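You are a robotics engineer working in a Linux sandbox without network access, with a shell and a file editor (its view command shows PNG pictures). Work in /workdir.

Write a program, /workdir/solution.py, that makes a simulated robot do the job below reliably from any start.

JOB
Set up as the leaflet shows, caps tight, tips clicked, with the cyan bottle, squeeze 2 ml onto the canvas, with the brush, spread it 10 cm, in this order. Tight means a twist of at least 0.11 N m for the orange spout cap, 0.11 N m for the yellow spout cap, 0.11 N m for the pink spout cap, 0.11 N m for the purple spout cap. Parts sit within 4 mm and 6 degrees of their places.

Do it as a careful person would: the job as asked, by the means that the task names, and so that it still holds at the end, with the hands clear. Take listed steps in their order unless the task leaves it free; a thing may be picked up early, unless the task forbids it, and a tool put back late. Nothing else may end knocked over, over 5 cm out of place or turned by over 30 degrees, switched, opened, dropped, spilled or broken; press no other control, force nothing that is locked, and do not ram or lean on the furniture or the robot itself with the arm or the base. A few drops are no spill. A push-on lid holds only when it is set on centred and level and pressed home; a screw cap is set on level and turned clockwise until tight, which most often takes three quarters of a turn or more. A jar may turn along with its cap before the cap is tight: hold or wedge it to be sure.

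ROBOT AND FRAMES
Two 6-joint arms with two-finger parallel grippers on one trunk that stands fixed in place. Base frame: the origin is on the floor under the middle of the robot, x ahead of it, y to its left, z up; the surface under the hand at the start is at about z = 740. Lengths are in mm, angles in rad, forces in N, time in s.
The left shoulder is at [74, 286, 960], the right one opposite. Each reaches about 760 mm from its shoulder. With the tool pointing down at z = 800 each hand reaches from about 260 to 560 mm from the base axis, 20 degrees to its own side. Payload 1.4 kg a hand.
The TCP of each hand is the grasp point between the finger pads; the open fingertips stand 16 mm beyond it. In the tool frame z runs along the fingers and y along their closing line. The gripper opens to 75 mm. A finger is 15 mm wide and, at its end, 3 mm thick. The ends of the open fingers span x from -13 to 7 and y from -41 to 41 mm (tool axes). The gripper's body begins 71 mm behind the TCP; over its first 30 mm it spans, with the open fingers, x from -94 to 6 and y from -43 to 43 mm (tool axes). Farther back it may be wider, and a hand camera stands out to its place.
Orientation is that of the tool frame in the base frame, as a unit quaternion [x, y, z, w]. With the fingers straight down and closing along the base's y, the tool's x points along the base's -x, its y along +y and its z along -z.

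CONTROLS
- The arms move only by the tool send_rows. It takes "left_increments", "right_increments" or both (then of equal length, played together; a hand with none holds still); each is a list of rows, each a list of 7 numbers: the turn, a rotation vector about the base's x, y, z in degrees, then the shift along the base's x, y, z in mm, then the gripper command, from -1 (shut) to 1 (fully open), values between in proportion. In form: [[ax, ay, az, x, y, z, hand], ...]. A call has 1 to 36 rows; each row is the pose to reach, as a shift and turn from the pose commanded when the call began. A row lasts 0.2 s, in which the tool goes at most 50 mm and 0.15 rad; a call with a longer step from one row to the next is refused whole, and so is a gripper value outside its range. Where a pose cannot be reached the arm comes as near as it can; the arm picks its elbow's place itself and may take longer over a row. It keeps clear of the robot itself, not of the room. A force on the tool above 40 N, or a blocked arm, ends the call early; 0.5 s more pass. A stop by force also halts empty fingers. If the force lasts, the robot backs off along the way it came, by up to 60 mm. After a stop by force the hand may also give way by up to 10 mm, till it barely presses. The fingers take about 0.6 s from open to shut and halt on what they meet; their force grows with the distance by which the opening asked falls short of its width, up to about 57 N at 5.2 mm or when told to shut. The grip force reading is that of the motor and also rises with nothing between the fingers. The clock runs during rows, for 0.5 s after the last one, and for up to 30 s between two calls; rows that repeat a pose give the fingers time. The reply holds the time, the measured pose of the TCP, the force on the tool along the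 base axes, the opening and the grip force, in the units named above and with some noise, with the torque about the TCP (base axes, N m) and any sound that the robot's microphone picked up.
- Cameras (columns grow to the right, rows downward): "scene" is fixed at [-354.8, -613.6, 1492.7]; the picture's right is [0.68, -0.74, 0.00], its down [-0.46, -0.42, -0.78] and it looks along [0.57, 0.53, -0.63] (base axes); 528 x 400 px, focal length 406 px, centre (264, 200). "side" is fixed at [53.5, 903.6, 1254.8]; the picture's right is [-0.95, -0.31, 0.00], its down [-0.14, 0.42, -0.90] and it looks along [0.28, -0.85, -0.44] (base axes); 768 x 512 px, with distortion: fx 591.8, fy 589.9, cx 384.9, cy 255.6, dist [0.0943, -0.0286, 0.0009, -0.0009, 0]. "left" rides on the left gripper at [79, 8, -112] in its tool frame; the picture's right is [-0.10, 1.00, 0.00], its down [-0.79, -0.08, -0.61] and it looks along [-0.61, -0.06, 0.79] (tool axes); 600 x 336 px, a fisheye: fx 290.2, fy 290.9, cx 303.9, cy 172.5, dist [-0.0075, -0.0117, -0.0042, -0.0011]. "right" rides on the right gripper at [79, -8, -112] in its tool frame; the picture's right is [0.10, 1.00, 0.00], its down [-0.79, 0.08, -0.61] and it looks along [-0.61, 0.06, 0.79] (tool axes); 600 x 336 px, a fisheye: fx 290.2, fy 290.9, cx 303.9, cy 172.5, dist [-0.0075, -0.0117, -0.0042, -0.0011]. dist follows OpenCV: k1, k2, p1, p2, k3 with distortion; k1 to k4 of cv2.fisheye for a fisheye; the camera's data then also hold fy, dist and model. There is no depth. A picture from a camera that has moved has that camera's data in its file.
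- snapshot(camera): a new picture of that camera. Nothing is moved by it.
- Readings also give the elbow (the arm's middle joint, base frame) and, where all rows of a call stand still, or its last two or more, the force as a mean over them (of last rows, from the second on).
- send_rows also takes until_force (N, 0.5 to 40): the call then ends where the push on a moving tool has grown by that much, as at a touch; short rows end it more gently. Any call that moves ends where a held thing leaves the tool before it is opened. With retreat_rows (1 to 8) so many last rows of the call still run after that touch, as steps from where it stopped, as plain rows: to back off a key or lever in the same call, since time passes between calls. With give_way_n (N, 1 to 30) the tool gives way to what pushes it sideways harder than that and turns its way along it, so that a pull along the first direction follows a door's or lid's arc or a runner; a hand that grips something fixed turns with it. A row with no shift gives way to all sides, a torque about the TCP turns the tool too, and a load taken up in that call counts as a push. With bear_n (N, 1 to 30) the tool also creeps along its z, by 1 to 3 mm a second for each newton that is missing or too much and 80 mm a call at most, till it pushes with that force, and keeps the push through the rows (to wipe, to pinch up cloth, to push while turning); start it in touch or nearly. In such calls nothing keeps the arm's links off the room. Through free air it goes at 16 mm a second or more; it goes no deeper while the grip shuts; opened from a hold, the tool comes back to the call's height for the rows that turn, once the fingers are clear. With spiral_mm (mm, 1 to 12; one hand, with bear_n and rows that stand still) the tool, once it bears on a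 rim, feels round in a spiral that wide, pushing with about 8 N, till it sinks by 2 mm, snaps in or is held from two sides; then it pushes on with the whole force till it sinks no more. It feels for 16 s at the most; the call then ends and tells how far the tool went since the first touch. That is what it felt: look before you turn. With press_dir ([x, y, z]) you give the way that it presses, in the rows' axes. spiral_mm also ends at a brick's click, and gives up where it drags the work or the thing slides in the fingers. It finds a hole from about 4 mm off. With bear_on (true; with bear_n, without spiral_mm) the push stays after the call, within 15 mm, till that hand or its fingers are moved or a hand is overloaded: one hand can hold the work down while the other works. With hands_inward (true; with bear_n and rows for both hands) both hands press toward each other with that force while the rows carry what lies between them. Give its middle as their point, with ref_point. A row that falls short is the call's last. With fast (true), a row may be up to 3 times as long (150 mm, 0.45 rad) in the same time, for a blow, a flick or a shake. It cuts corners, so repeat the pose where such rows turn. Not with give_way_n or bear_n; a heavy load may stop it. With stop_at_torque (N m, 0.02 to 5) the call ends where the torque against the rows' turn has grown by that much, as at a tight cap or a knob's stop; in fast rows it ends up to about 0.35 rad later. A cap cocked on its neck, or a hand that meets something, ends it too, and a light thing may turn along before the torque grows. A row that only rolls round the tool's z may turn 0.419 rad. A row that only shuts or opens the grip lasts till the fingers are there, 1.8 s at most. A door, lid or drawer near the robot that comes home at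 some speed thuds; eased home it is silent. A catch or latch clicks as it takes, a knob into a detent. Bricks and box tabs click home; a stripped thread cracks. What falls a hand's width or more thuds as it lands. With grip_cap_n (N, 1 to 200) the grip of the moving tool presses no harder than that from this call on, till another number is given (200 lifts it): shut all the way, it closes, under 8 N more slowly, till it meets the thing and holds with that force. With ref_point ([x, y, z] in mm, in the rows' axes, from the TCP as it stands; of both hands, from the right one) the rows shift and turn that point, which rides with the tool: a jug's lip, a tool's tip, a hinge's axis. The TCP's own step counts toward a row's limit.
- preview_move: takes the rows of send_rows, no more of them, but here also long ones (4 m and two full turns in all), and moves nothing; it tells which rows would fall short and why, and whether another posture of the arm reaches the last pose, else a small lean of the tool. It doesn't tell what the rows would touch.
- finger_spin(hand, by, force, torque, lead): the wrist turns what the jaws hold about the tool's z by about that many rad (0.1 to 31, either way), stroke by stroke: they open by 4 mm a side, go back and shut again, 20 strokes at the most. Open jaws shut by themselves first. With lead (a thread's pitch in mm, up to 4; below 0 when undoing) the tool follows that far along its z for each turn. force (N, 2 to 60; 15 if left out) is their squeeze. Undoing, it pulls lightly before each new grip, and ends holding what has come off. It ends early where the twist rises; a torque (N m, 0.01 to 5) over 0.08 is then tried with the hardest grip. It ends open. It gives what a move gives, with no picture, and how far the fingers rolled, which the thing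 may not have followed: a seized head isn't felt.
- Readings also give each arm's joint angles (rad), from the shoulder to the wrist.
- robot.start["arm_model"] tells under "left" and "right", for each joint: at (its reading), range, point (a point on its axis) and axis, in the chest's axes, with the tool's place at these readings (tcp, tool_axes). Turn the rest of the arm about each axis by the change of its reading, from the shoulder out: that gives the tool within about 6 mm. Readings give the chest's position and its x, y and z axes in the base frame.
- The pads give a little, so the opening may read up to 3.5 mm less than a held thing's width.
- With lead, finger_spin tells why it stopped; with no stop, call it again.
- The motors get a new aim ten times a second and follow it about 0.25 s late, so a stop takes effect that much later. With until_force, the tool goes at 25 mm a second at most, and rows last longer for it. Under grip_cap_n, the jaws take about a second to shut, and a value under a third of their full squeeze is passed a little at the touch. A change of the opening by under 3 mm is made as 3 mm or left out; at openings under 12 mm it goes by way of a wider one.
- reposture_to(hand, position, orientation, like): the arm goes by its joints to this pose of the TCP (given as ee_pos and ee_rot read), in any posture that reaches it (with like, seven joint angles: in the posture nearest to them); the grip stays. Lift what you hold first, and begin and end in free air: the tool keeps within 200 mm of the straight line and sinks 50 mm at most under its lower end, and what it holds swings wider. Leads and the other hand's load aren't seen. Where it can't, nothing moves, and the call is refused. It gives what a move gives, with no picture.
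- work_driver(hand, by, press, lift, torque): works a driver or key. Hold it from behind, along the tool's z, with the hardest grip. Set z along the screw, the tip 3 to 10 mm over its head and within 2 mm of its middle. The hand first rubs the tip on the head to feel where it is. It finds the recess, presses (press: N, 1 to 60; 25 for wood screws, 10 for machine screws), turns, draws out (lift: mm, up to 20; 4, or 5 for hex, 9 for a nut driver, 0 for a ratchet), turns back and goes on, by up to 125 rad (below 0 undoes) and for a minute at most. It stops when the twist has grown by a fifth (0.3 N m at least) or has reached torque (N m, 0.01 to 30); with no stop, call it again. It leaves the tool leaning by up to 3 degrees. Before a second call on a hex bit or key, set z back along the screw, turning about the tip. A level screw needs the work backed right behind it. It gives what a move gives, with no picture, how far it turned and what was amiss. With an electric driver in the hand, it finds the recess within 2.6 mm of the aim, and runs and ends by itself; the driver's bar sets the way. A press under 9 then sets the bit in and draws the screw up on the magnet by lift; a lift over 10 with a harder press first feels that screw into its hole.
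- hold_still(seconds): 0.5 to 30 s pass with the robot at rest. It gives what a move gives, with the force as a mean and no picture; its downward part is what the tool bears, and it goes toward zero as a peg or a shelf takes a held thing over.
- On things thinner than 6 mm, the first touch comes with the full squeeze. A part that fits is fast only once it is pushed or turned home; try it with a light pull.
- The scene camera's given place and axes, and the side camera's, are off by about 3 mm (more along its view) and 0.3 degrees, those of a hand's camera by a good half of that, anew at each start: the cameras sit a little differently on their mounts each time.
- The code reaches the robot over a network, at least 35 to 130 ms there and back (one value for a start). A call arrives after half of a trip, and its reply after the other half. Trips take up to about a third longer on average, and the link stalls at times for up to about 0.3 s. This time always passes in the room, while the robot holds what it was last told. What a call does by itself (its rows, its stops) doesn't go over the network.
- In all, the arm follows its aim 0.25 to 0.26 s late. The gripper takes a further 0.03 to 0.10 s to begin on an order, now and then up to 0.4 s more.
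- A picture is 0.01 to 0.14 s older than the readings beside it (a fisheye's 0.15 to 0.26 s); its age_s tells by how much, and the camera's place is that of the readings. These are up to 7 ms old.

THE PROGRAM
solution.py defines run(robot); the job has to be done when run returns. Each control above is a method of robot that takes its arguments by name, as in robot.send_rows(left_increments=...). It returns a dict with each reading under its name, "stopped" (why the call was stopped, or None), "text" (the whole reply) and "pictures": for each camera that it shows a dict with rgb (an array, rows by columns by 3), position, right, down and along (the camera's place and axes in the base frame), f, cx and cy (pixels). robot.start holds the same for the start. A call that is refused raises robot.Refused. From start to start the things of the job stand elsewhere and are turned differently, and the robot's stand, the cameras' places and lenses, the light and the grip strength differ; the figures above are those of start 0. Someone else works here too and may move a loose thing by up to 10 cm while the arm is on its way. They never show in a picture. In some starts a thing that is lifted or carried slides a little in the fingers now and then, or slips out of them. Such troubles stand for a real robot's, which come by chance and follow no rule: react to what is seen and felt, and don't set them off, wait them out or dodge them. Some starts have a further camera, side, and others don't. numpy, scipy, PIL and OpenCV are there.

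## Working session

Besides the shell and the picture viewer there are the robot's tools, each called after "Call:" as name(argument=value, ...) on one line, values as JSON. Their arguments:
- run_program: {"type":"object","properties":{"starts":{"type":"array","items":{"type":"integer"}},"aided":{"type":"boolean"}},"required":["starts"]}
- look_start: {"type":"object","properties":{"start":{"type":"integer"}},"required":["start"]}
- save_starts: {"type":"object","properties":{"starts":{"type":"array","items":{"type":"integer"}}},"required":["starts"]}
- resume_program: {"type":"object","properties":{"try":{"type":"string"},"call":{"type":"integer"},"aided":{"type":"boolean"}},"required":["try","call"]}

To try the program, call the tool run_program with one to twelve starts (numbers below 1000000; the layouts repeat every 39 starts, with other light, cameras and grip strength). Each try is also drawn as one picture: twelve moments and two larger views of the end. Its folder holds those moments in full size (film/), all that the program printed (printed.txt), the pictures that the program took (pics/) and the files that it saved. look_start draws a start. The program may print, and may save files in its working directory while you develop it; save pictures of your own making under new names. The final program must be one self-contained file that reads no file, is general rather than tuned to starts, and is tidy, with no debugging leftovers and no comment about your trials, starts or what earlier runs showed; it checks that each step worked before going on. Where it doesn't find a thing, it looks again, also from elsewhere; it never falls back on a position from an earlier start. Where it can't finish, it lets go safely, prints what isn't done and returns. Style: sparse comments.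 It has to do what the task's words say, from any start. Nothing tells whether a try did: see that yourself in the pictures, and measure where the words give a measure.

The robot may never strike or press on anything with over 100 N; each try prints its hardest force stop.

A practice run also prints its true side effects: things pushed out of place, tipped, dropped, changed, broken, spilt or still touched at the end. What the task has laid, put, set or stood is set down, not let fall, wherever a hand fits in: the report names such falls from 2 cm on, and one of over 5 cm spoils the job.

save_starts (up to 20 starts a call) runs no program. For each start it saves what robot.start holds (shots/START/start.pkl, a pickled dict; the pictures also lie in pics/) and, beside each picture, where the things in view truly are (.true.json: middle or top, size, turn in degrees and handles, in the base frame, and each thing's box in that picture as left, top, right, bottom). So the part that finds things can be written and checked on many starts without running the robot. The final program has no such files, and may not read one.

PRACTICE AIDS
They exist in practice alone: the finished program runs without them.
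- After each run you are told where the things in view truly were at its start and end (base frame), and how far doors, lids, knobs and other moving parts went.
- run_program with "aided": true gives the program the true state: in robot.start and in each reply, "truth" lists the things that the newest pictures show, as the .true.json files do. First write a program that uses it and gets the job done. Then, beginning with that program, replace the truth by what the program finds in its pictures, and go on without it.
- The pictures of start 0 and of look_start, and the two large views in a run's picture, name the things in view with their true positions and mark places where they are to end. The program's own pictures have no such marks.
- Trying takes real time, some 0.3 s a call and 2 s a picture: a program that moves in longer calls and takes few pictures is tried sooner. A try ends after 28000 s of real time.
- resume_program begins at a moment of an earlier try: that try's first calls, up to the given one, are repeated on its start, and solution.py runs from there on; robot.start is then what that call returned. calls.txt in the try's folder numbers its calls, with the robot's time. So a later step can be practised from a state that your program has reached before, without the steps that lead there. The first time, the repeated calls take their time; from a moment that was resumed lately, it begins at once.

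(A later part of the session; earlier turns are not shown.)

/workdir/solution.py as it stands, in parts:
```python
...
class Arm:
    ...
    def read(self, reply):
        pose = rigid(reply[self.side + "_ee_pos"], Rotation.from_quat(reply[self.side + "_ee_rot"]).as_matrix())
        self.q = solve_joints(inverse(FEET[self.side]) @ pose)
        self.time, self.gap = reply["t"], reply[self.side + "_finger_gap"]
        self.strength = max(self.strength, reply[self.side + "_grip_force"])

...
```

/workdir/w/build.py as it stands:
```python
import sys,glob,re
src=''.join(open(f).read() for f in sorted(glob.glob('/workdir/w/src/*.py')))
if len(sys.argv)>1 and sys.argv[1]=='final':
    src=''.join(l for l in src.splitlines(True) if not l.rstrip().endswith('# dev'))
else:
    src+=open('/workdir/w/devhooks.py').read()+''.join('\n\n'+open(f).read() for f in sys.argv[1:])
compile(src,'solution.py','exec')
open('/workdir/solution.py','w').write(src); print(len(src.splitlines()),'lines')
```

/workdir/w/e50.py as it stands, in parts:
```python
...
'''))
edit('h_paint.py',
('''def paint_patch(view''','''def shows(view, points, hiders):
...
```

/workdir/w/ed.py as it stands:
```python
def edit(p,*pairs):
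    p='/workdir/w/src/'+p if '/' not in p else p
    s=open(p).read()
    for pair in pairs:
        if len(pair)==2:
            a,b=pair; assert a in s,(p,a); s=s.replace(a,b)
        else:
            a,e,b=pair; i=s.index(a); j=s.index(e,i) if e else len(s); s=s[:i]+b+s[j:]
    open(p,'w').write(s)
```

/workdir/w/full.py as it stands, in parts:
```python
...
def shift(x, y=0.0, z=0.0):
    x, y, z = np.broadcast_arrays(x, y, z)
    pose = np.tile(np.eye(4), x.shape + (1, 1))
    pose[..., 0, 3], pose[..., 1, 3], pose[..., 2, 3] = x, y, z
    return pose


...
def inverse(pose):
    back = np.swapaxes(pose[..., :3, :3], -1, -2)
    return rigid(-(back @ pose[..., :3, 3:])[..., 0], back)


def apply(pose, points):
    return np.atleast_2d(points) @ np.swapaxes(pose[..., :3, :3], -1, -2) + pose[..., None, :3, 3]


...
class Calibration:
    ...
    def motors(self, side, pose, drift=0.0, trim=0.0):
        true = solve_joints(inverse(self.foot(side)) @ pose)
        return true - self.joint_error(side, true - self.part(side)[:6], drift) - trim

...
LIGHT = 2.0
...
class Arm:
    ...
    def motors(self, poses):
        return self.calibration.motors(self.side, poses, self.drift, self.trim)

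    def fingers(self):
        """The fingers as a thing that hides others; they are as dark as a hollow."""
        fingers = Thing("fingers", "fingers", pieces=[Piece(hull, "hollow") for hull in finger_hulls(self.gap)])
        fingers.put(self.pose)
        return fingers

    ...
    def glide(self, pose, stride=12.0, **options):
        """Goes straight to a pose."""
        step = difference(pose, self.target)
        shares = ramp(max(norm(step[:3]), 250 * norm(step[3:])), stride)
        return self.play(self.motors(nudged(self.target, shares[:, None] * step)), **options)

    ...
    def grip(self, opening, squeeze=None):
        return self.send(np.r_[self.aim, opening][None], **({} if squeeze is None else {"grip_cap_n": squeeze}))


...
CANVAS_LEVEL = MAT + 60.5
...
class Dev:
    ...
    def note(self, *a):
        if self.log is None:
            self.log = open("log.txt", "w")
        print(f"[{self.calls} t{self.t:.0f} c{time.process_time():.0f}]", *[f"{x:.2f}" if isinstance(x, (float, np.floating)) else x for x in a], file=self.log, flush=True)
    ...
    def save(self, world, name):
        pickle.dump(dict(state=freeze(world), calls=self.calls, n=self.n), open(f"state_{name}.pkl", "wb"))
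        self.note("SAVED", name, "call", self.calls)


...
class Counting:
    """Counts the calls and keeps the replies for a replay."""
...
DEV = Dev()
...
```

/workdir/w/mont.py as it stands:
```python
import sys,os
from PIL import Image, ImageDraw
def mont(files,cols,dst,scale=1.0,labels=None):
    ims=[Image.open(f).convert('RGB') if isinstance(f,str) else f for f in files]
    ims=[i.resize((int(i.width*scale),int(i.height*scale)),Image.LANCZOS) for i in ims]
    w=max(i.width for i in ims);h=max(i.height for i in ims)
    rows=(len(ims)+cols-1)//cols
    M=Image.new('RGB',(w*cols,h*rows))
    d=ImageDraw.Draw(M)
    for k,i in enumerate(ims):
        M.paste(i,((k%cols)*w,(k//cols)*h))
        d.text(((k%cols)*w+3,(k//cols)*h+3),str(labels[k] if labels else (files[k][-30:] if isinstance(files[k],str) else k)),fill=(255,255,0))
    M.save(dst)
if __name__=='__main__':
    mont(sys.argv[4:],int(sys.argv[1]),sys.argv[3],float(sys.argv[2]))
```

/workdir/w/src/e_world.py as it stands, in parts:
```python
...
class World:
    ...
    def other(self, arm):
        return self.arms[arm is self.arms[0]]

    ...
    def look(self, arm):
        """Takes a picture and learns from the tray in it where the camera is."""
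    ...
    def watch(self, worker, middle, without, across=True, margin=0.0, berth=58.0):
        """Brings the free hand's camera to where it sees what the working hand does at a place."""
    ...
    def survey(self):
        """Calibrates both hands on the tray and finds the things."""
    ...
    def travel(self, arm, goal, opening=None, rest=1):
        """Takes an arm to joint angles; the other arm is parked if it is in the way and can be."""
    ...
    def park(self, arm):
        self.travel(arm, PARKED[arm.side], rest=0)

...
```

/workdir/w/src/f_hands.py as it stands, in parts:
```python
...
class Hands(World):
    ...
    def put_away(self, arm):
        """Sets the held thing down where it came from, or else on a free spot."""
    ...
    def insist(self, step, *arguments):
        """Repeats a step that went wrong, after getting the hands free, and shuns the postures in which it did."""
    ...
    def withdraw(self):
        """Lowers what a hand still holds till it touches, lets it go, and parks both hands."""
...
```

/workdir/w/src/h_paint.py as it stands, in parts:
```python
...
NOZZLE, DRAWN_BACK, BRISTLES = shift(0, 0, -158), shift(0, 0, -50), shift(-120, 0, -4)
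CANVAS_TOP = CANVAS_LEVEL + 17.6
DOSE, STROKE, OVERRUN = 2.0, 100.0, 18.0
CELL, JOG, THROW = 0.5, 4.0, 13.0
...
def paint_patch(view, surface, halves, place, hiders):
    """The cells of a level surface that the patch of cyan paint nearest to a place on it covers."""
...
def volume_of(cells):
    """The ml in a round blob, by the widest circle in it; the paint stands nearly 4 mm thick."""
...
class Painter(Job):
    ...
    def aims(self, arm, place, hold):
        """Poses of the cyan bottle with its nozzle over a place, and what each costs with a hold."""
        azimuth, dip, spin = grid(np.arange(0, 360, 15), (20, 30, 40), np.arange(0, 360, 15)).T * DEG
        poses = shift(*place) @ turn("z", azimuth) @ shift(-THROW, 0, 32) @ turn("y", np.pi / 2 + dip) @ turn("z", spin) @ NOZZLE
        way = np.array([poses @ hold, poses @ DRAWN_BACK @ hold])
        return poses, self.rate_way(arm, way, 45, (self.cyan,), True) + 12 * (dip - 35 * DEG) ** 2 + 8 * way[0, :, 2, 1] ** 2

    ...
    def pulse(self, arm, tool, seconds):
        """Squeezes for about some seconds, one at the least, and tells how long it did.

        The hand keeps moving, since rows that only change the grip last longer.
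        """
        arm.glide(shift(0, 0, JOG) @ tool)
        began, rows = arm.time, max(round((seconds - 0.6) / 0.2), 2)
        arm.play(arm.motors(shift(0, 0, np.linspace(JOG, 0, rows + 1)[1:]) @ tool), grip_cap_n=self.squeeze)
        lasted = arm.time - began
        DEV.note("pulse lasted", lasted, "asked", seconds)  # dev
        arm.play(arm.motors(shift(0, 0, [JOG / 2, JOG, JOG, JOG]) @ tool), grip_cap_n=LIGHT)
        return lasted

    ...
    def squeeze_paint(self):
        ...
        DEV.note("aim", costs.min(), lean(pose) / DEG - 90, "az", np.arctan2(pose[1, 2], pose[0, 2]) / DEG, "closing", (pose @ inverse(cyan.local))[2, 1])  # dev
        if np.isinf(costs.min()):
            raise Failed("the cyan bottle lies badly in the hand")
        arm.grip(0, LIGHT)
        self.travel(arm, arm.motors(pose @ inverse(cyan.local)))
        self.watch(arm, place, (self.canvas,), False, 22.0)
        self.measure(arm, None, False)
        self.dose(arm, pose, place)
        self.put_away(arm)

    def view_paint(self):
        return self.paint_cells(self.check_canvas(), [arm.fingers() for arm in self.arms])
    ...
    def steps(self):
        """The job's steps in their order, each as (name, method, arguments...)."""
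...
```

```bash
cd /workdir/w; cat > unused.py <<'EOF'
import ast,sys,collections
src=open('/workdir/solution.py').read(); tree=ast.parse(src)
loads=collections.Counter(); attrs=collections.Counter(); sattrs=collections.Counter()
for n in ast.walk(tree):
    if isinstance(n,ast.Name) and isinstance(n.ctx,ast.Load): loads[n.id]+=1
    if isinstance(n,ast.Attribute):
        (attrs if isinstance(n.ctx,ast.Load) else sattrs)[n.attr]+=1
for n in tree.body:
    names=[]
    if isinstance(n,(ast.FunctionDef,ast.ClassDef)): names=[n.name]
    if isinstance(n,ast.Assign): names=[x.id for t in n.targets for x in ast.walk(t) if isinstance(x,ast.Name)]
    if isinstance(n,(ast.Import,ast.ImportFrom)): names=[a.asname or a.name for a in n.names]
    for x in names:
        if not loads[x] and x!='run': print('global unused',x)
    if isinstance(n,ast.ClassDef):
        for m in n.body:
            if isinstance(m,ast.FunctionDef) and not m.name.startswith('__') and not attrs[m.name]: print('method unused',n.name,m.name)
            if isinstance(m,ast.Assign):
                for x in [x.id for t in m.targets for x in ast.walk(t) if isinstance(x,ast.Name)]:
                    if not attrs[x] and not loads[x]: print('class attr unused',n.name,x)
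for a in sattrs:
    if not attrs[a]: print('attr never read',a)
for f in ast.walk(tree):
    if isinstance(f,ast.FunctionDef):
        l={n.id for n in ast.walk(f) if isinstance(n,ast.Name) and isinstance(n.ctx,ast.Load)}
        s={n.id for n in ast.walk(f) if isinstance(n,ast.Name) and isinstance(n.ctx,ast.Store)}|{a.arg for a in f.args.args}|{h.name for h in ast.walk(f) if isinstance(h,ast.ExceptHandler) and h.name}
        for x in s-l-{'_','self'}: print('local unused',f.name,x)
print('longest',max(len(l) for l in src.splitlines()), 'DEV' in src, sum(len(l)>140 for l in src.splitlines()))
EOF
python unused.py; grep -n "#" /workdir/solution.py | grep -v "# -----" | cut -c1-170
```

```text
global unused CANVAS_TOP
local unused gauge covariance
local unused insist trouble
longest 145 False 4
20:# The kit. Places on the tray are given from the middle of its four frames, x toward the rack.
262:# Hue, its tolerance, and the least vividness.
575:# The height is that of the fingers' lowest corner; squeeze and weight are in N.
580:# The squeeze that holds the cyan bottle on its side and lets no paint out.
750:                # Blur and shading grow and shift a whole outline by a part of a pixel.
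845:# The leaflet's pictures: place along its foot and up its face, half width and half height.
1140:    # Looking
1413:    # Moving
1419:        # The fingertips may go right down to the table.
1421:        # The hand must also keep off its own shoulder.
1547:    # Planning
1610:    # Measuring
1651:    # Acting
1840:    # Recovering
2063:            # A hand that presses sinks at the back, so its camera needs room above the canvas.
2270:        # Till it is measured, the flow in ml a second is guessed from the strength of the grip.
```

```bash
cd /workdir/runs; grep -lE "DOSETEST" */log.txt | tr '\n' ' '; echo; for f in $(grep -lE "DOSETEST" */log.txt); do echo "== $f"; grep -hE "DOSETEST|ABOVE" $f | sed -E 's/^\[[^]]*\] //' | cut -c1-110 | head -30; done | head -230
```

```text
025_start13/log.txt 025_start16/log.txt 031_start13/log.txt 031_start22/log.txt 032_start13/log.txt 033_start22/log.txt 038_start66/log.txt 039_start66/log.txt 039_start68/log.txt 039_start70/log.txt 039_start73/log.txt 039_start76/log.txt 039_start77/log.txt 
== 025_start13/log.txt
DOSETEST none 30 0.00 inf
DOSETEST none 15 0.00 inf
DOSETEST none 30 0.75 inf
DOSETEST none 50 0.60 inf
DOSETEST none 0 0.00 inf
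DOSETEST none 40 0.00 inf
DOSETEST none 60 0.00 inf
== 025_start16/log.txt
DOSETEST dip 50 closing -0.00 volume 1.79 [ 4.8  -7.81  1.  ] az -60.00
DOSETEST dip 50 closing -0.00 volume 3.06 [ 4.18 -5.93  1.  ] az -60.00
DOSETEST dip 30 closing -0.00 volume 1.77 [  5.99 -11.18   1.  ] az -60.00
DOSETEST dip 30 closing -0.00 volume 4.04 [  5.65 -11.17   1.  ] az -60.00
DOSETEST dip 15 closing 0.00 volume 0.71 [-21.16  12.99   1.  ] az 150.00
DOSETEST dip 15 closing 0.00 volume 0.95 [-19.64  10.9    1.  ] az 150.00
DOSETEST dip 30 closing 0.75 volume 1.48 [17.    5.57  1.  ] az 0.00
DOSETEST dip 30 closing 0.75 volume 1.99 [15.74  7.06  1.  ] az 0.00
DOSETEST dip 50 closing -0.49 volume 1.48 [-4.77 11.05  1.  ] az 120.00
DOSETEST dip 50 closing -0.49 volume 2.89 [-2.39 10.62  1.  ] az 120.00
DOSETEST dip 0 closing 0.17 volume 0.24 [ 23.53 -16.77   1.  ] az -30.00
DOSETEST dip 0 closing 0.17 volume 0.61 [ 21.43 -14.42   1.  ] az -30.00
DOSETEST dip 40 closing 0.26 volume 1.64 [ 9.57 -6.63  1.  ] az -45.00
DOSETEST dip 40 closing 0.26 volume 3.12 [-2.81 -9.51  1.  ] az -45.00
DOSETEST none 60 0.00 inf
== 031_start13/log.txt
DOSETEST jog 6 volume 1.66 [ 14.82 -12.05   1.  ]
DOSETEST jog 6 volume 3.45 [ 13.2  -10.59   1.  ]
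DOSETEST jog 6 volume 4.93 [12.63 -9.94  1.  ]
DOSETEST jog 3 volume 2.00 [-11.28  13.27   1.  ]
DOSETEST jog 3 volume 4.14 [-10.01  12.33   1.  ]
DOSETEST jog 3 volume 6.58 [-8.88 11.97  1.  ]
DOSETEST jog 10 volume 1.19 [ 7.07 -7.21  1.  ]
DOSETEST jog 10 volume 2.37 [ 5.84 -6.49  1.  ]
DOSETEST jog 10 volume 4.02 [ 6.27 -7.14  1.  ]
DOSETEST jog 6 volume 0.90 [ 6.67 -9.49  1.  ]
DOSETEST jog 6 volume 2.48 [ 6.11 -5.93  1.  ]
DOSETEST jog 6 volume 4.02 [ 6.67 -5.64  1.  ]
DOSETEST jog 1.50 volume 1.34 [ 6.09 -5.03  1.  ]
DOSETEST jog 1.50 volume 2.83 [ 5.1  -5.39  1.  ]
DOSETEST jog 1.50 volume 4.31 [ 5.19 -4.45  1.  ]
== 031_start22/log.txt
DOSETEST jog 6 volume 1.09 [-18.07  10.67   1.  ]
DOSETEST jog 6 volume 2.76 [-17.44  11.51   1.  ]
DOSETEST jog 6 volume 4.04 [-17.24  11.64   1.  ]
DOSETEST jog 3 volume 1.15 [-17.75  11.55   1.  ]
DOSETEST jog 3 volume 2.80 [-16.83  11.85   1.  ]
DOSETEST jog 3 volume 4.82 [-16.82  11.54   1.  ]
DOSETEST jog 10 volume 1.09 [-14.3   19.75   1.  ]
DOSETEST jog 10 volume 2.92 [-12.45  18.16   1.  ]
DOSETEST jog 10 volume 5.05 [-12.28  17.32   1.  ]
DOSETEST jog 6 volume 0.52 [13.49 -5.35  1.  ]
DOSETEST jog 6 volume 1.31 [10.53 -6.01  1.  ]
DOSETEST jog 6 volume 1.88 [10.23 -5.79  1.  ]
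DOSETEST jog 1.50 volume 0.67 [-9.56 13.25  1.  ]
DOSETEST jog 1.50 volume 1.61 [-7.29 11.45  1.  ]
DOSETEST jog 1.50 volume 2.48 [-7.21 11.48  1.  ]
== 032_start13/log.txt
DOSETEST volume 1.77 [0.55 1.62 1.  ]
DOSETEST volume 3.72 [-0.02  2.2   1.  ]
DOSETEST volume 1.30 [-2.91  2.32  1.  ]
DOSETEST volume 2.72 [-0.86  1.72  1.  ]
DOSETEST volume 1.30 [1.75 0.88 1.  ]
DOSETEST volume 2.55 [2.02 1.49 1.  ]
DOSETEST volume 0.92 [-2.66  2.38  1.  ]
DOSETEST volume 1.95 [-2.41  1.19  1.  ]
DOSETEST volume 0.94 [0.88 7.92 1.  ]
DOSETEST volume 1.92 [0.83 9.3  1.  ]
DOSETEST volume 1.10 [-1.21  3.88  1.  ]
DOSETEST volume 1.92 [-2.58  5.4   1.  ]
DOSETEST volume 0.94 [2.38 0.08 1.  ]
DOSETEST volume 2.18 [ 3.09 -0.09  1.  ]
DOSETEST volume 0.82 [-3.28  0.44  1.  ]
DOSETEST volume 1.93 [-4.17  2.67  1.  ]
== 033_start22/log.txt
DOSETEST volume 1.25 [-6.17  7.71  1.  ]
DOSETEST volume 2.47 [-5.97  8.3   1.  ]
DOSETEST volume 0.94 [ 6.8  -3.16  1.  ]
DOSETEST volume 2.17 [ 4.79 -1.31  1.  ]
DOSETEST volume 0.57 [-2.24  3.32  1.  ]
DOSETEST volume 1.36 [-0.85  1.71  1.  ]
DOSETEST volume 0.64 [-2.06 -1.45  1.  ]
DOSETEST volume 1.51 [-1.39 -2.2   1.  ]
DOSETEST volume 0.64 [-3.78 -0.83  1.  ]
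DOSETEST volume 1.23 [-2.2  -0.58  1.  ]
DOSETEST volume 0.55 [2.32 0.34 1.  ]
DOSETEST volume 1.30 [0.48 1.54 1.  ]
DOSETEST volume 0.61 [-3.45 -1.55  1.  ]
DOSETEST volume 1.48 [-4.56 -1.04  1.  ]
DOSETEST volume 0.83 [-5.62 -7.19  1.  ]
DOSETEST volume 1.36 [-3.89 -6.82  1.  ]
== 038_start66/log.txt
DOSETEST rows 1 volume 0.12 44.90 5.40 1.20 44.90 6.10
DOSETEST rows 1 volume 0.47 44.90 5.00 1.20 44.90 5.20
DOSETEST rows 1 volume 0.62 44.90 5.30 1.20 44.90 5.00
DOSETEST rows 1 volume 0.93 44.50 5.60 1.30 44.90 5.40
DOSETEST rows 2 volume 0.38 44.50 5.10 1.30 44.50 5.50
DOSETEST rows 2 volume 0.86 44.50 5.30 1.40 44.50 5.80
DOSETEST rows 2 volume 1.80 44.50 5.90 1.90 44.50 5.80
DOSETEST rows 2 volume 2.37 44.50 5.80 1.40 44.50 4.90
DOSETEST rows 3 volume 0.54 44.50 5.90 1.60 44.50 5.80
DOSETEST rows 3 volume 1.45 44.50 6.20 1.60 44.50 5.30
DOSETEST rows 3 volume 2.41 44.50 5.50 1.60 44.50 6.00
DOSETEST rows 3 volume 3.13 44.50 5.00 1.60 44.50 6.20
DOSETEST rows 1 volume 0.06 44.50 5.40 1.20 44.50 5.00
DOSETEST rows 1 volume 0.38 44.50 5.30 1.20 44.50 5.20
DOSETEST rows 1 volume 0.52 44.50 5.90 1.30 44.50 5.10
DOSETEST rows 1 volume 0.77 44.50 5.50 1.20 44.50 5.00
DOSETEST rows 2 volume 0.31 44.50 5.60 1.40 44.50 5.90
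DOSETEST rows 2 volume 0.68 44.50 5.70 1.40 44.50 5.60
DOSETEST rows 2 volume 1.19 44.50 5.10 1.40 44.50 5.80
DOSETEST rows 2 volume 1.75 44.50 5.90 1.40 44.50 5.90
DOSETEST rows 0 volume 0.00 44.90 5.30 1.00 44.50 5.10
DOSETEST rows 0 volume 0.00 44.90 5.90 1.10 44.50 5.20
DOSETEST rows 0 volume 0.00 44.90 5.70 1.00 44.50 5.70
DOSETEST rows 0 volume 0.00 44.50 5.80 1.00 44.50 5.70
== 039_start66/log.txt
DOSETEST dip 35 volume 1.20 force 10.30 time 1.00 az 150.00 closing -0.00
DOSETEST dip 35 volume 2.33 force 10.40 time 1.00 az 150.00 closing -0.00
DOSETEST dip 35 volume 4.07 force 10.90 time 1.00 az 150.00 closing -0.00
DOSETEST dip 35 volume 5.37 force 10.80 time 1.00 az 150.00 closing -0.00
DOSETEST dip 35 volume 6.56 force 10.30 time 1.00 az 150.00 closing -0.00
ABOVE 6.64 [ -2.86 -28.55   1.  ] [  0.  -30.   17.6]
== 039_start68/log.txt
DOSETEST dip 35 volume 1.13 force 10.80 time 1.00 az 135.00 closing 0.00
DOSETEST dip 35 volume 2.41 force 11.10 time 0.90 az 135.00 closing 0.00
DOSETEST dip 35 volume 1.03 force 10.70 time 1.00 az 120.00 closing -0.52
DOSETEST dip 35 volume 2.12 force 10.90 time 0.90 az 120.00 closing -0.52
DOSETEST dip 35 volume 0.98 force 11.20 time 1.00 az 300.00 closing 0.14
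DOSETEST dip 35 volume 2.19 force 10.50 time 0.90 az 300.00 closing 0.14
DOSETEST dip 35 volume 1.02 force 10.40 time 1.00 az 120.00 closing -0.52
DOSETEST dip 35 volume 2.27 force 11.50 time 1.00 az 120.00 closing -0.52
DOSETEST dip 35 volume 1.41 force 10.90 time 1.10 az 135.00 closing -0.14
DOSETEST dip 35 volume 3.06 force 11.00 time 1.50 az 135.00 closing -0.14
DOSETEST dip 35 volume 0.98 force 10.70 time 0.90 az 135.00 closing -0.14
DOSETEST dip 35 volume 2.24 force 10.80 time 1.00 az 135.00 closing -0.14
ABOVE 2.26 [-25.   -81.57   1.  ] [-22.  -85.   17.6]
ABOVE 2.02 [19.1  55.94  1.  ] [22.  50.  17.6]
ABOVE 2.16 [ 26.03 -56.14   1.  ] [ 22.  -50.   17.6]
ABOVE 2.07 [-24.71  90.74   1.  ] [-22.   85.   17.6]
ABOVE 2.97 [-26.67  -9.21   1.  ] [-22.  -15.   17.6]
ABOVE 2.18 [19.39  3.02  1.  ] [22.   0.  17.6]
== 039_start70/log.txt
DOSETEST dip 35 volume 0.94 force 11.40 time 1.00 az 135.00 closing -0.00
DOSETEST dip 35 volume 2.33 force 10.70 time 1.20 az 135.00 closing -0.00
DOSETEST dip 35 volume 0.81 force 10.60 time 1.00 az 120.00 closing -0.53
DOSETEST dip 35 volume 1.80 force 10.90 time 1.00 az 120.00 closing -0.53
ABOVE 2.18 [-23.7  -79.94   1.  ] [-22.  -85.   17.6]
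ABOVE 1.61 [19.91 57.28  1.  ] [22.  50.  17.6]
== 039_start73/log.txt
DOSETEST dip 35 volume 1.91 force 12.00 time 1.00 az 135.00 closing -0.15
DOSETEST dip 35 volume 3.42 force 11.90 time 0.90 az 135.00 closing -0.15
DOSETEST dip 35 volume 5.11 force 11.00 time 1.00 az 135.00 closing -0.15
DOSETEST dip 35 volume 6.86 force 11.60 time 1.00 az 135.00 closing -0.15
ABOVE 6.77 [ -4.79 -25.84   1.  ] [  0.  -30.   17.6]
== 039_start76/log.txt
DOSETEST dip 35 volume 0 force 11.40 time 1.00 az 300.00 closing 0.14
DOSETEST dip 20 volume 0 force 11.80 time 1.00 az 135.00 closing -0.32
DOSETEST dip 10 volume 0 force 11.00 time 1.00 az 300.00 closing 0.34
DOSETEST dip 0 volume 0 force 11.10 time 0.90 az 315.00 closing 0.64
ABOVE 1.05 [  -1.73 -106.28    1.  ] [   0.  -100.    17.6]
ABOVE 0.92 [ -5.88 -57.18   1.  ] [  0.  -60.   17.6]
ABOVE 1.14 [  3.57 -30.86   1.  ] [  0.  -20.   17.6]
ABOVE 1.13 [9.2  9.83 1.  ] [ 0.  20.  17.6]
ABOVE 1.13 [9.2  9.83 1.  ] [ 0.  60.  17.6]
ABOVE 1.13 [9.2  9.83 1.  ] [  0.  100.   17.6]
== 039_start77/log.txt
DOSETEST dip 35 volume 0 force 11.30 time 1.10 az 120.00 closing -0.28
DOSETEST dip 15 volume 0 force 11.40 time 1.00 az 135.00 closing -0.33
DOSETEST dip 5 volume 0 force 11.30 time 1.10 az 135.00 closing -0.50
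DOSETEST dip -5 volume 0 force 11.60 time 1.00 az 315.00 closing 0.64
DOSETEST dip -15 volume 0 force 11.50 time 1.10 az 330.00 closing 0.74
DOSETEST none 60
ABOVE 1.07 [ -2.63 -96.37   1.  ] [   0.  -100.    17.6]
ABOVE 1.25 [ -7.24 -56.06   1.  ] [  0.  -60.   17.6]
ABOVE 0.87 [ -8.26 -15.64   1.  ] [  0.  -20.   17.6]
ABOVE 1.20 [12.23  5.77  1.  ] [ 0.  20.  17.6]
ABOVE 1.20 [12.23  5.77  1.  ] [ 0.  60.  17.6]
ABOVE 1.20 [12.23  5.77  1.  ] [  0.  100.   17.6]
```

```bash
cd /workdir/runs; grep -hE "DOSE [0-9]" */log.txt | sed -E 's/^\[[^]]*\] //' | awk '{print $2}' | sort | uniq -c; for f in $(grep -lE "DOSE (5|6|7|8|9|10|11)\." */log.txt); do echo "== $f"; grep -hE "DOSE " $f | sed -E 's/^\[[^]]*\] //' | cut -c1-110 | head -14; done | head -150; grep -hE "STATIC" 038_*/log.txt | sed -E 's/^\[[^]]*\] //' | head -40
```

```text
     11 10.00
     10 10.50
      1 10.51
      1 10.74
     10 11.00
      1 11.09
      1 11.14
      1 11.25
      1 11.27
      1 11.45
      1 11.51
      1 11.64
      1 11.69
      1 11.77
    120 12.00
      1 12.31
      2 13.00
      2 14.00
      2 15.00
      2 16.00
      6 8.00
      5 9.00
== 023_start1/log.txt
DOSE 8.00 area 0.00 volume 0.00 
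DOSE 9.00 area 0.00 volume 0.00 
DOSE 10.00 area 556.75 volume 1.97 [-11.36 -76.1    1.  ]
DOSE 10.00 area 554.25 volume 1.96 [-11.49 -76.09   1.  ]
DOSE 11.00 area 785.25 volume 3.03 [-13.9  -75.56   1.  ]
== 023_start15/log.txt
DOSE 8.00 area 0.00 volume 0.00 
DOSE 9.00 area 0.00 volume 0.00 
DOSE 10.00 area 260.25 volume 0.76 [-2.84 14.61  1.  ]
DOSE 10.00 area 547.75 volume 1.93 [-4.99 13.9   1.  ]
DOSE 10.00 area 738.75 volume 2.81 [-5.73 16.36  1.  ]
DOSE 8.00 area 0.00 volume 0.00 
DOSE 9.00 area 0.00 volume 0.00 
DOSE 10.00 area 405.00 volume 1.33 [-11.58  11.45   1.  ]
DOSE 10.00 area 682.50 volume 2.55 [-11.45  12.13   1.  ]
DOSE 8.00 area 0.00 volume 0.00 
DOSE 9.00 area 0.00 volume 0.00 
DOSE 10.00 area 0.00 volume 0.00 
DOSE 11.00 area 82.00 volume 0.18 [-18.15   9.44   1.  ]
DOSE 11.00 area 146.75 volume 0.37 [-19.16  11.23   1.  ]
== 024_start0/log.txt
DOSE 10.50 volume 0.00 
DOSE 12.00 volume 1.31 [-16.25  67.37   1.  ]
DOSE 12.00 volume 3.68 [-16.45  67.17   1.  ]
== 024_start1/log.txt
DOSE 10.50 volume 0.00 
DOSE 12.00 volume 1.30 [-11.89 -67.06   1.  ]
DOSE 12.00 volume 3.45 [-12.54 -67.14   1.  ]
== 024_start15/log.txt
DOSE 10.50 volume 1.66 [-24.34  74.64   1.  ]
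DOSE 10.50 volume 3.12 [-22.01  73.74   1.  ]
== 024_start3/log.txt
DOSE 10.50 volume 1.84 [-20.97 -52.74   1.  ]
DOSE 10.50 volume 1.87 [-21.04 -52.59   1.  ]
DOSE 12.00 volume 3.62 [-18.69 -52.53   1.  ]
== 024_start36/log.txt
DOSE 10.50 volume 10.45 [ -1.19 -82.55   1.  ]
== 024_start6/log.txt
DOSE 10.50 volume 0.00 
DOSE 12.00 volume 0.59 [-21.89  75.12   1.  ]
DOSE 12.00 volume 0.87 [-21.61  75.16   1.  ]
DOSE 12.00 volume 1.70 [-21.51  74.34   1.  ]
DOSE 12.00 volume 2.31 [-21.73  74.4    1.  ]
== 035_start39/log.txt
DOSE 12.00 volume 0.98 [-14.41  62.69   1.  ]
DOSE 11.27 volume 2.25 [-13.63  61.61   1.  ]
== 035_start40/log.txt
DOSE 12.00 volume 1.03 [-21.26  62.11   1.  ]
DOSE 11.09 volume 2.33 [-20.84  62.08   1.  ]
== 035_start41/log.txt
DOSE 12.00 volume 1.14 [-18.47  58.33   1.  ]
DOSE 10.74 volume 1.14 [-18.45  58.15   1.  ]
DOSE 11.77 volume 2.56 [-17.92  58.72   1.  ]
== 035_start42/log.txt
DOSE 12.00 volume 0.86 [-20.7   63.75   1.  ]
DOSE 11.64 volume 2.24 [-20.52  62.1    1.  ]
== 035_start44/log.txt
DOSE 12.00 volume 1.22 [-8.9  46.56  1.  ]
DOSE 10.51 volume 1.22 [-8.94 46.5   1.  ]
DOSE 11.45 volume 2.59 [-8.84 48.13  1.  ]
== 035_start45/log.txt
DOSE 12.00 volume 0.85 [-20.26  62.68   1.  ]
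DOSE 11.69 volume 2.12 [-20.23  63.27   1.  ]
== 035_start49/log.txt
DOSE 12.00 volume 1.38 [-7.41 49.32  1.  ]
DOSE 10.50 volume 2.68 [-8.28 51.68  1.  ]
== 035_start50/log.txt
DOSE 12.00 volume 0.90 [-20.75 -49.4    1.  ]
DOSE 11.51 volume 2.08 [-19.14 -49.73   1.  ]
== 035_start52/log.txt
DOSE 12.00 volume 1.38 [-9.5  44.75  1.  ]
DOSE 10.50 volume 1.38 [-9.33 44.92  1.  ]
DOSE 11.25 volume 2.48 [-10.41  46.47   1.  ]
== 035_start53/log.txt
DOSE 12.00 volume 1.02 [-16.54  58.86   1.  ]
DOSE 11.14 volume 1.02 [-16.44  59.1    1.  ]
DOSE 12.31 volume 2.21 [-15.63  58.22   1.  ]
STATIC cap12 44.50 10.70
STATIC light 44.90 5.50
STATIC asked 43.10 -1.80 44.50 10.40 time 1.80 then 44.90 5.50
STATIC asked 43.30 -1.60 44.50 10.70 time 1.80 then 44.90 5.40
STATIC asked 43.50 -1.40 44.50 10.10 time 1.80 then 44.90 5.90
STATIC asked 43.70 -1.20 44.50 10.80 time 1.80 then 44.90 5.70
STATIC asked 43.90 -1.00 44.50 10.00 time 1.80 then 44.90 5.70
STATIC asked 44.10 -0.80 44.90 5.90 time 1.80 then 44.90 5.80
STATIC asked 44.30 -0.60 44.50 52.00 time 1.80 then 44.90 5.80
STATIC asked 44.50 -0.40 44.50 52.30 time 1.80 then 44.90 6.20
STATIC asked 44.70 -0.20 45.90 0.70 time 1.80 then 44.90 5.90
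STATIC cap12 43.40 11.90
STATIC light 43.40 7.00
STATIC asked 41.60 -1.80 43.40 11.80 time 1.80 then 43.40 6.30
STATIC asked 41.80 -1.60 43.40 11.70 time 1.80 then 43.40 6.50
STATIC asked 42.00 -1.40 43.40 11.40 time 1.80 then 43.40 6.40
STATIC asked 42.20 -1.20 43.40 11.50 time 1.80 then 43.40 6.20
STATIC asked 42.40 -1.00 43.40 11.90 time 1.70 then 43.40 5.70
STATIC asked 42.60 -0.80 43.40 5.10 time 1.80 then 43.40 6.30
STATIC asked 42.80 -0.60 42.80 56.10 time 1.80 then 43.40 6.20
STATIC asked 43.00 -0.40 42.80 56.80 time 1.80 then 43.40 5.90
STATIC asked 43.20 -0.20 43.40 0.20 time 1.70 then 43.40 6.30
```

```bash
cd /workdir/runs; for s in 97 88; do ls 040_start$s/v | grep -v '^p' | tail -4 | tr '\n' ' '; ls 040_start$s/v | grep '^p' | tr '\n' ' '; echo; tail -12 040_start$s/log.txt | cut -c1-160; done
```

```text
198.jpg 199.jpg 200.jpg 201.jpg p188.png p196.png p201.png 
[618 t1583 c135] SMEAR 103.28
[618 t1583 c135] SAVED spreading_the_paint call 618
[618 t1583 c135] STEP brush back
[618 t1583 c135]    viewpoints left False 400 398 [5.38 5.52 5.59] [ 0.11 -0.23 -0.97] 332.71
[619 t1588 c135]   sent r lag [ 1. -6. -3.  4. -2.  5.] miss [-1.   0.4  1.7] gap 31.60 gf 0.10 F [2.7, 0.5, 1.2] T [0.05, -0.03, -0.01]  
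[620 t1592 c135]   sent l lag [-2.  7. -6.  4.  5.  7.] miss [ 0.8  0.6 -1.4] gap 9.50 gf 0.10 F [0.3, -0.7, 0.4] T [0.01, 0.03, 0.02]  
[621 t1592 c135] tray 0 0.97 2.35 [ 0.83 -0.38  0.16 -0.06 -0.08 -0.04]
[621 t1592 c135] view 202 left placed tray [479.43   3.72   0.36]
[621 t1592 c135] refit brush 0.91 111.00 [ 1.15  2.13  0.05  0.   -0.   -0.72] [0.43 0.79]
[621 t1592 c135] SAVED brush_back call 621
[622 t1597 c135]   sent l lag [ 3.  1. -9.  7. -5. -2.] miss [-0.4  0.5  0.9] gap 9.50 gf 0.10 F [0.3, -0.8, 0.0] T [-0.02, 0.03, -0.08]  
[622 t1597 c135] SAVED end call 622
211.jpg 212.jpg 213.jpg 214.jpg p206.png p209.png p214.png 
[657 t1670 c134] PLACED canvas [-0.5   0.84  0.    0.    0.    0.3 ]  [518.79   6.68]
[657 t1670 c134] SMEAR 117.82
[657 t1670 c134] SAVED spreading_the_paint call 657
[657 t1670 c134] STEP brush back
[657 t1670 c134]    viewpoints left False 400 397 [5.18 5.33 5.36] [ 0.16 -0.28 -0.95] 321.36
[658 t1673 c134]   sent l lag [ 5. 13. -9. 10. -8.  4.] miss [-0.4  0.8 -2.7] gap 9.20 gf 0.10 F [5.6, -2.1, 1.5] T [0.08, 0.0, 0.0]  
[659 t1673 c134] view 215 left - tray [518.79   6.68   0.75]
[659 t1673 c135] refit brush 0.83 76.00 [ 0.81  3.11  0.05  0.   -0.   -0.89] [1.12 1.22]
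[659 t1673 c135] SAVED brush_back call 659
[660 t1677 c135]   sent l lag [  6.  -4.   2.  -6. -12.   4.] miss [ 0.9 -0.1  0.1] gap 9.20 gf 0.00 F [2.3, -0.6, 1.3] T [-0.01, 0.05, 0.0]  
[661 t1682 c135]   sent r lag [-8. -6. -1.  7. -1.  1.] miss [-2.2 -2.3  1.5] gap 31.60 gf 0.00 F [0.2, -0.3, 0.3] T [0.01, -0.03, 0.03]  
[661 t1682 c135] SAVED end call 661
```

```bash
cd /workdir/w; python mont.py 2 1.0 a.png ../runs/040_start97/v/201.jpg ../runs/040_start88/v/214.jpg; tail -30 ../runs/040_start97/log.txt | head -19 | cut -c1-150
```

```text
[612 t1571 c134] view 200 right - tray [479.93   3.45   0.34]
[612 t1571 c134]   slid? brush 2.00 0.93 0.00 
[612 t1571 c134]    gauge brush [-0.69 -2.52  0.91  0.25  0.01  0.34] [0.83 0.91 0.96 0.4  0.33 0.22]
[612 t1571 c134]    gauge right [ 0.  0.  0. -0.  0.  0.] [0.7  0.7  0.7  0.15 0.15 0.15]
[612 t1571 c134] measured brush (np.float64(0.9769300818443298), np.float64(64.0)) [327.82  14.52 768.11] lean 0.19 
[613 t1575 c134]   sent r lag [-1. -3. -7. -2.  4.  4.] miss [0.9 0.8 0.8] gap 21.60 gf 59.70 F [2.4, 1.7, -0.5] T [-0.05, 0.08, -0.01]  
[613 t1575 c134] settle [ 0.91  0.83  0.82  6.58  0.56 -0.86]
[614 t1576 c134]   sent r lag [ 0. 15. -4. -5. -0.  4.] miss [ 0.3  0.6 -3.6] gap 21.60 gf 60.20 F [-1.2, -0.6, 3.2] T [-0.16, 0.06, 0.0]  
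[614 t1576 c134] down [-0.13 -0.61  0.73 -0.09 -0.13  0.01]
[615 t1578 c134]   sent r lag [  0.  15.  -1. -10.  -0.   6.] miss [ 0.3  0.7 -4. ] gap 31.60 gf 0.00 F [0.56, 0.28, -0.17] T [-0.03, 0.03, 0.0]  
[616 t1580 c134]   sent r lag [ 2. -6. -2. -4. -2.  4.] miss [0.9 1.7 2.2] gap 31.60 gf 0.20 F [-0.4, 0.2, -1.9] T [0.02, -0.03, 0.01]  
[616 t1580 c134]    viewpoints left False 400 399 [6.66 6.76 7.02] [ 0.57 -0.29 -0.77] 314.00
[617 t1583 c134]   sent l lag [ -4.   1.  12. -12.   3.  -1.] miss [-0.1 -0.6 -4.1] gap 9.50 gf 0.10 F [-1.2, 1.5, 0.4] T [-0.02, 0.03, -0.02]  
[618 t1583 c134] view 201 left - tray [479.93   3.45   0.34]
[618 t1583 c134] refit canvas 0.68 60.00 [-0.21 -0.01 -0.08  0.04 -0.03 -0.03] [1.26 1.09]
[618 t1583 c134]    gauge canvas [-0.06  0.05  0.03  0.02  0.02  0.04] [1.16 1.04 0.48 0.24 0.29 0.25]
[618 t1583 c134]    gauge left [ 0.   -0.   -0.06 -0.    0.   -0.  ] [0.68 0.68 0.66 0.14 0.14 0.15]
[618 t1583 c134] PLACED canvas [-1.32  0.63  0.    0.    0.    2.09]  [479.93   3.45]
[618 t1583 c135] SMEAR 103.28
```

View /workdir/w/a.png

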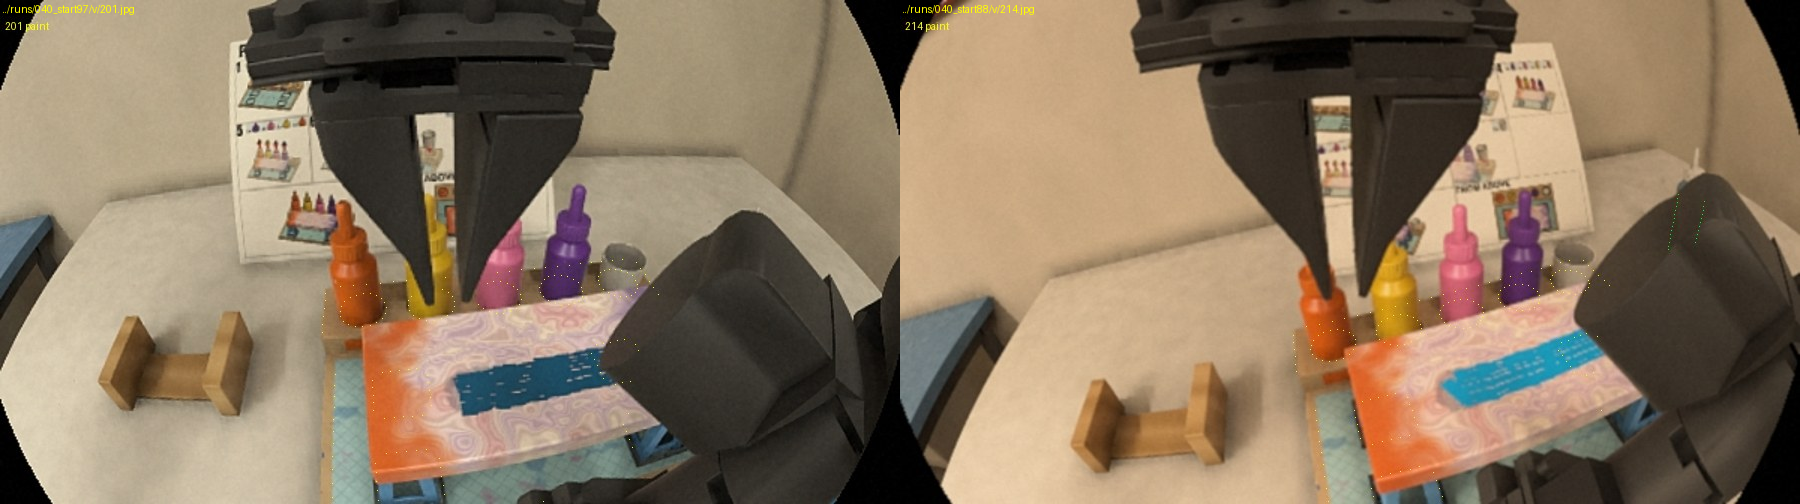

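```bash
cd /workdir/w; cp -r src src_old12; grep -n "trouble" src/f_hands.py; grep -n "covariance" src/e_world.py | sed -n 1,12p; python - <<'EOF'
from ed import edit
edit('h_paint.py',
 ('CANVAS_TOP = CANVAS_LEVEL + 17.6\n',''),
 ("""        self.put_away(arm)
        self.reach""","""        self.put_away(arm)
        self.park(arm)
        self.reach"""),
 ('max(round((seconds - 0.6) / 0.2), 2)','max(round((seconds - 0.6) / 0.2), 1)'),
 ('for about some seconds, one at the least, and tells','for about some seconds, 0.8 at the least, and tells'))
EOF
cat > y12.py <<'EOF'
def dose_test(w, arm):
    cyan = w.cyan
    spots = np.array([(-22, -85, 17.6), (22, 50, 17.6), (22, -50, 17.6), (-22, 85, 17.6), (-22, -15, 17.6)])
    arm.grip(0, LIGHT)
    for spot, times in zip(spots, ((0.8, 0.8, 0.8), (1.0, 0.8, 1.0), (1.8, 0.8), (0.8, 1.0, 0.8))):
        place = apply(w.canvas.pose, spot)[0]
        poses, costs = w.aims(arm, place, inverse(cyan.local))
        if costs.min() > 25:
            DEV.note("DOSETEST none"); continue
        pose = poses[costs.argmin()]; aim, back = pose @ inverse(cyan.local), pose @ DRAWN_BACK @ inverse(cyan.local)
        try:
            w.travel(arm, arm.motors(aim))
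            w.watch(arm, place, (w.canvas,), False, 22.0)
            aside = w.aside(arm, back, place)
            for seconds in times:
                lasted = w.pulse(arm, aim, seconds)
                arm.glide(back); arm.glide(aside, 24.0)
                volume = volume_of(paint_patch(w.look(w.other(arm)), w.canvas.pose @ shift(*spot), (36, 36), np.zeros(3), [cyan, arm.fingers()]))
                DEV.note("DOSETEST asked", seconds, "lasted", lasted, "volume", volume, "strength", max(a.strength for a in w.arms))
        except Failed as e:
            DEV.note("TROUBLE", e)
    w.put_away(arm)
    raise StopIteration


DEV.dose_test = dose_test


def run(robot):
    w = Painter(Counting(robot)); w.survey(); DEV.save(w, "survey")
    for name, *step in w.steps():
        if not name.startswith(("riser", "canvas", "squeezing")): continue
        DEV.note("STEP", name)
        try:
            w.insist(*step)
        except StopIteration:
            pass
    w.withdraw(); DEV.save(w, "end")
EOF
python build.py y12.py
```

```text
408:            except (Failed, ValueError) as trouble:
409:                DEV.note("TROUBLE", type(trouble).__name__, trouble)  # dev
111:        saved = calibration.covariance.copy()
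130:            calibration.covariance = saved
182:        found, covariance = adjust(things, poses[:len(things)], doubt, views, self.standing())
183:        for i, owner in enumerate(owners): DEV.note("   gauge", getattr(owner, "name", None) or owner.side, difference(found[i], poses[i]) * D6, np.sqrt(covariance.diagonal()[6 * i:6 * i + 6]) * D6)  # dev
2598 lines
```

Call:
run_program(starts=[66,73])

```text
start 66: the program ran to its end; ended at 658 s after 300 calls; force stops 0; side effects: spilled 13 ml or g; something was spilt; picture: runs/041_start66/film.png
truly, at the start (base frame, mm): stool riser middle [242.0, 339.0, 770.0], turned -110.0 degrees; stool riser middle [332.0, 322.0, 770.0], turned 160.0 degrees; stool riser middle [317.0, 472.0, 770.0], turned -5.0 degrees; stool riser middle [231.0, 251.0, 770.0], turned 59.0 degrees; canvas middle [460.0, 435.0, 799.0], turned -90.0 degrees; short orange bottle middle [522.0, -158.0, 795.0], turned 114.0 degrees; short yellow bottle middle [299.0, -178.0, 795.0], turned -172.0 degrees; short pink bottle middle [412.0, -134.0, 795.0], turned 34.0 degrees; short purple bottle middle [292.0, -282.0, 795.0], turned -169.0 degrees; small drip cup middle [412.0, -371.0, 770.0], turned -30.0 degrees; orange spout cap middle [237.0, -103.0, 760.0], turned 12.0 degrees; orange spout tip middle [348.0, -144.0, 749.0], turned 78.0 degrees; yellow spout cap middle [611.0, -261.0, 760.0], turned -22.0 degrees; yellow spout tip middle [343.0, -397.0, 749.0], turned 64.0 degrees; pink spout cap middle [235.0, -204.0, 760.0], turned -108.0 degrees; pink spout tip middle [209.0, -345.0, 749.0], turned -157.0 degrees
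truly, at the end (base frame, mm): stool riser middle [336.0, -5.0, 784.0], turned -90.0 degrees; stool riser middle [421.0, -5.0, 784.0], turned 180.0 degrees; stool riser middle [420.0, 205.0, 784.0], turned 0.0 degrees; stool riser middle [335.0, 206.0, 784.0], turned 90.0 degrees; canvas middle [361.0, 113.0, 823.0], turned -87.0 degrees; short orange bottle middle [522.0, -158.0, 795.0], turned 114.0 degrees; short yellow bottle middle [299.0, -178.0, 795.0], turned -172.0 degrees; short pink bottle middle [412.0, -134.0, 795.0], turned 34.0 degrees; short purple bottle middle [292.0, -282.0, 795.0], turned -169.0 degrees; small drip cup middle [412.0, -371.0, 770.0], turned -30.0 degrees; orange spout cap middle [237.0, -103.0, 760.0], turned 12.0 degrees; orange spout tip middle [348.0, -144.0, 749.0], turned 78.0 degrees; yellow spout cap middle [611.0, -261.0, 760.0], turned -22.0 degrees; yellow spout tip middle [343.0, -397.0, 749.0], turned 64.0 degrees; pink spout cap middle [235.0, -204.0, 760.0], turned -108.0 degrees; pink spout tip middle [209.0, -345.0, 749.0], turned -157.0 degrees

start 73: the program ran to its end; ended at 530 s after 248 calls; force stops 0; side effects: spilled 21 ml or g; something was spilt; picture: runs/041_start73/film.png
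truly, at the start (base frame, mm): stool riser middle [447.0, 297.0, 770.0], turned -156.0 degrees; stool riser middle [339.0, 330.0, 770.0], turned -113.0 degrees; stool riser middle [356.0, 494.0, 770.0], turned -55.0 degrees; stool riser middle [333.0, 209.0, 770.0], turned -169.0 degrees; canvas middle [560.0, 385.0, 799.0], turned -90.0 degrees; short orange bottle middle [381.0, -198.0, 795.0], turned -19.0 degrees; short yellow bottle middle [462.0, -188.0, 795.0], turned 77.0 degrees; short pink bottle middle [470.0, -260.0, 795.0], turned -4.0 degrees; short purple bottle middle [471.0, -502.0, 795.0], turned -10.0 degrees; small drip cup middle [379.0, -295.0, 770.0], turned -161.0 degrees; orange spout cap middle [591.0, -459.0, 760.0], turned 37.0 degrees; orange spout tip middle [519.0, -161.0, 749.0], turned 31.0 degrees; yellow spout cap middle [306.0, -235.0, 760.0], turned 180.0 degrees; yellow spout tip middle [526.0, -261.0, 749.0], turned 117.0 degrees; pink spout cap middle [463.0, -324.0, 760.0], turned -65.0 degrees; pink spout tip middle [377.0, -378.0, 749.0], turned -167.0 degrees
truly, at the end (base frame, mm): stool riser middle [436.0, 156.0, 784.0], turned -180.0 degrees; stool riser middle [520.0, 155.0, 784.0], turned -90.0 degrees; stool riser middle [520.0, -54.0, 784.0], turned -91.0 degrees; stool riser middle [437.0, -55.0, 784.0], turned 180.0 degrees; canvas middle [480.0, 52.0, 823.0], turned -90.0 degrees; short orange bottle middle [381.0, -198.0, 795.0], turned -19.0 degrees; short yellow bottle middle [462.0, -188.0, 795.0], turned 77.0 degrees; short pink bottle middle [470.0, -260.0, 795.0], turned -4.0 degrees; short purple bottle middle [471.0, -502.0, 795.0], turned -10.0 degrees; small drip cup middle [379.0, -295.0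, 770.0], turned -161.0 degrees; orange spout cap middle [591.0, -459.0, 760.0], turned 37.0 degrees; orange spout tip middle [519.0, -161.0, 749.0], turned 31.0 degrees; yellow spout cap middle [306.0, -235.0, 760.0], turned 180.0 degrees; yellow spout tip middle [526.0, -261.0, 749.0], turned 117.0 degrees; pink spout cap middle [463.0, -324.0, 760.0], turned -65.0 degrees; pink spout tip middle [377.0, -378.0, 749.0], turned -167.0 degrees
```

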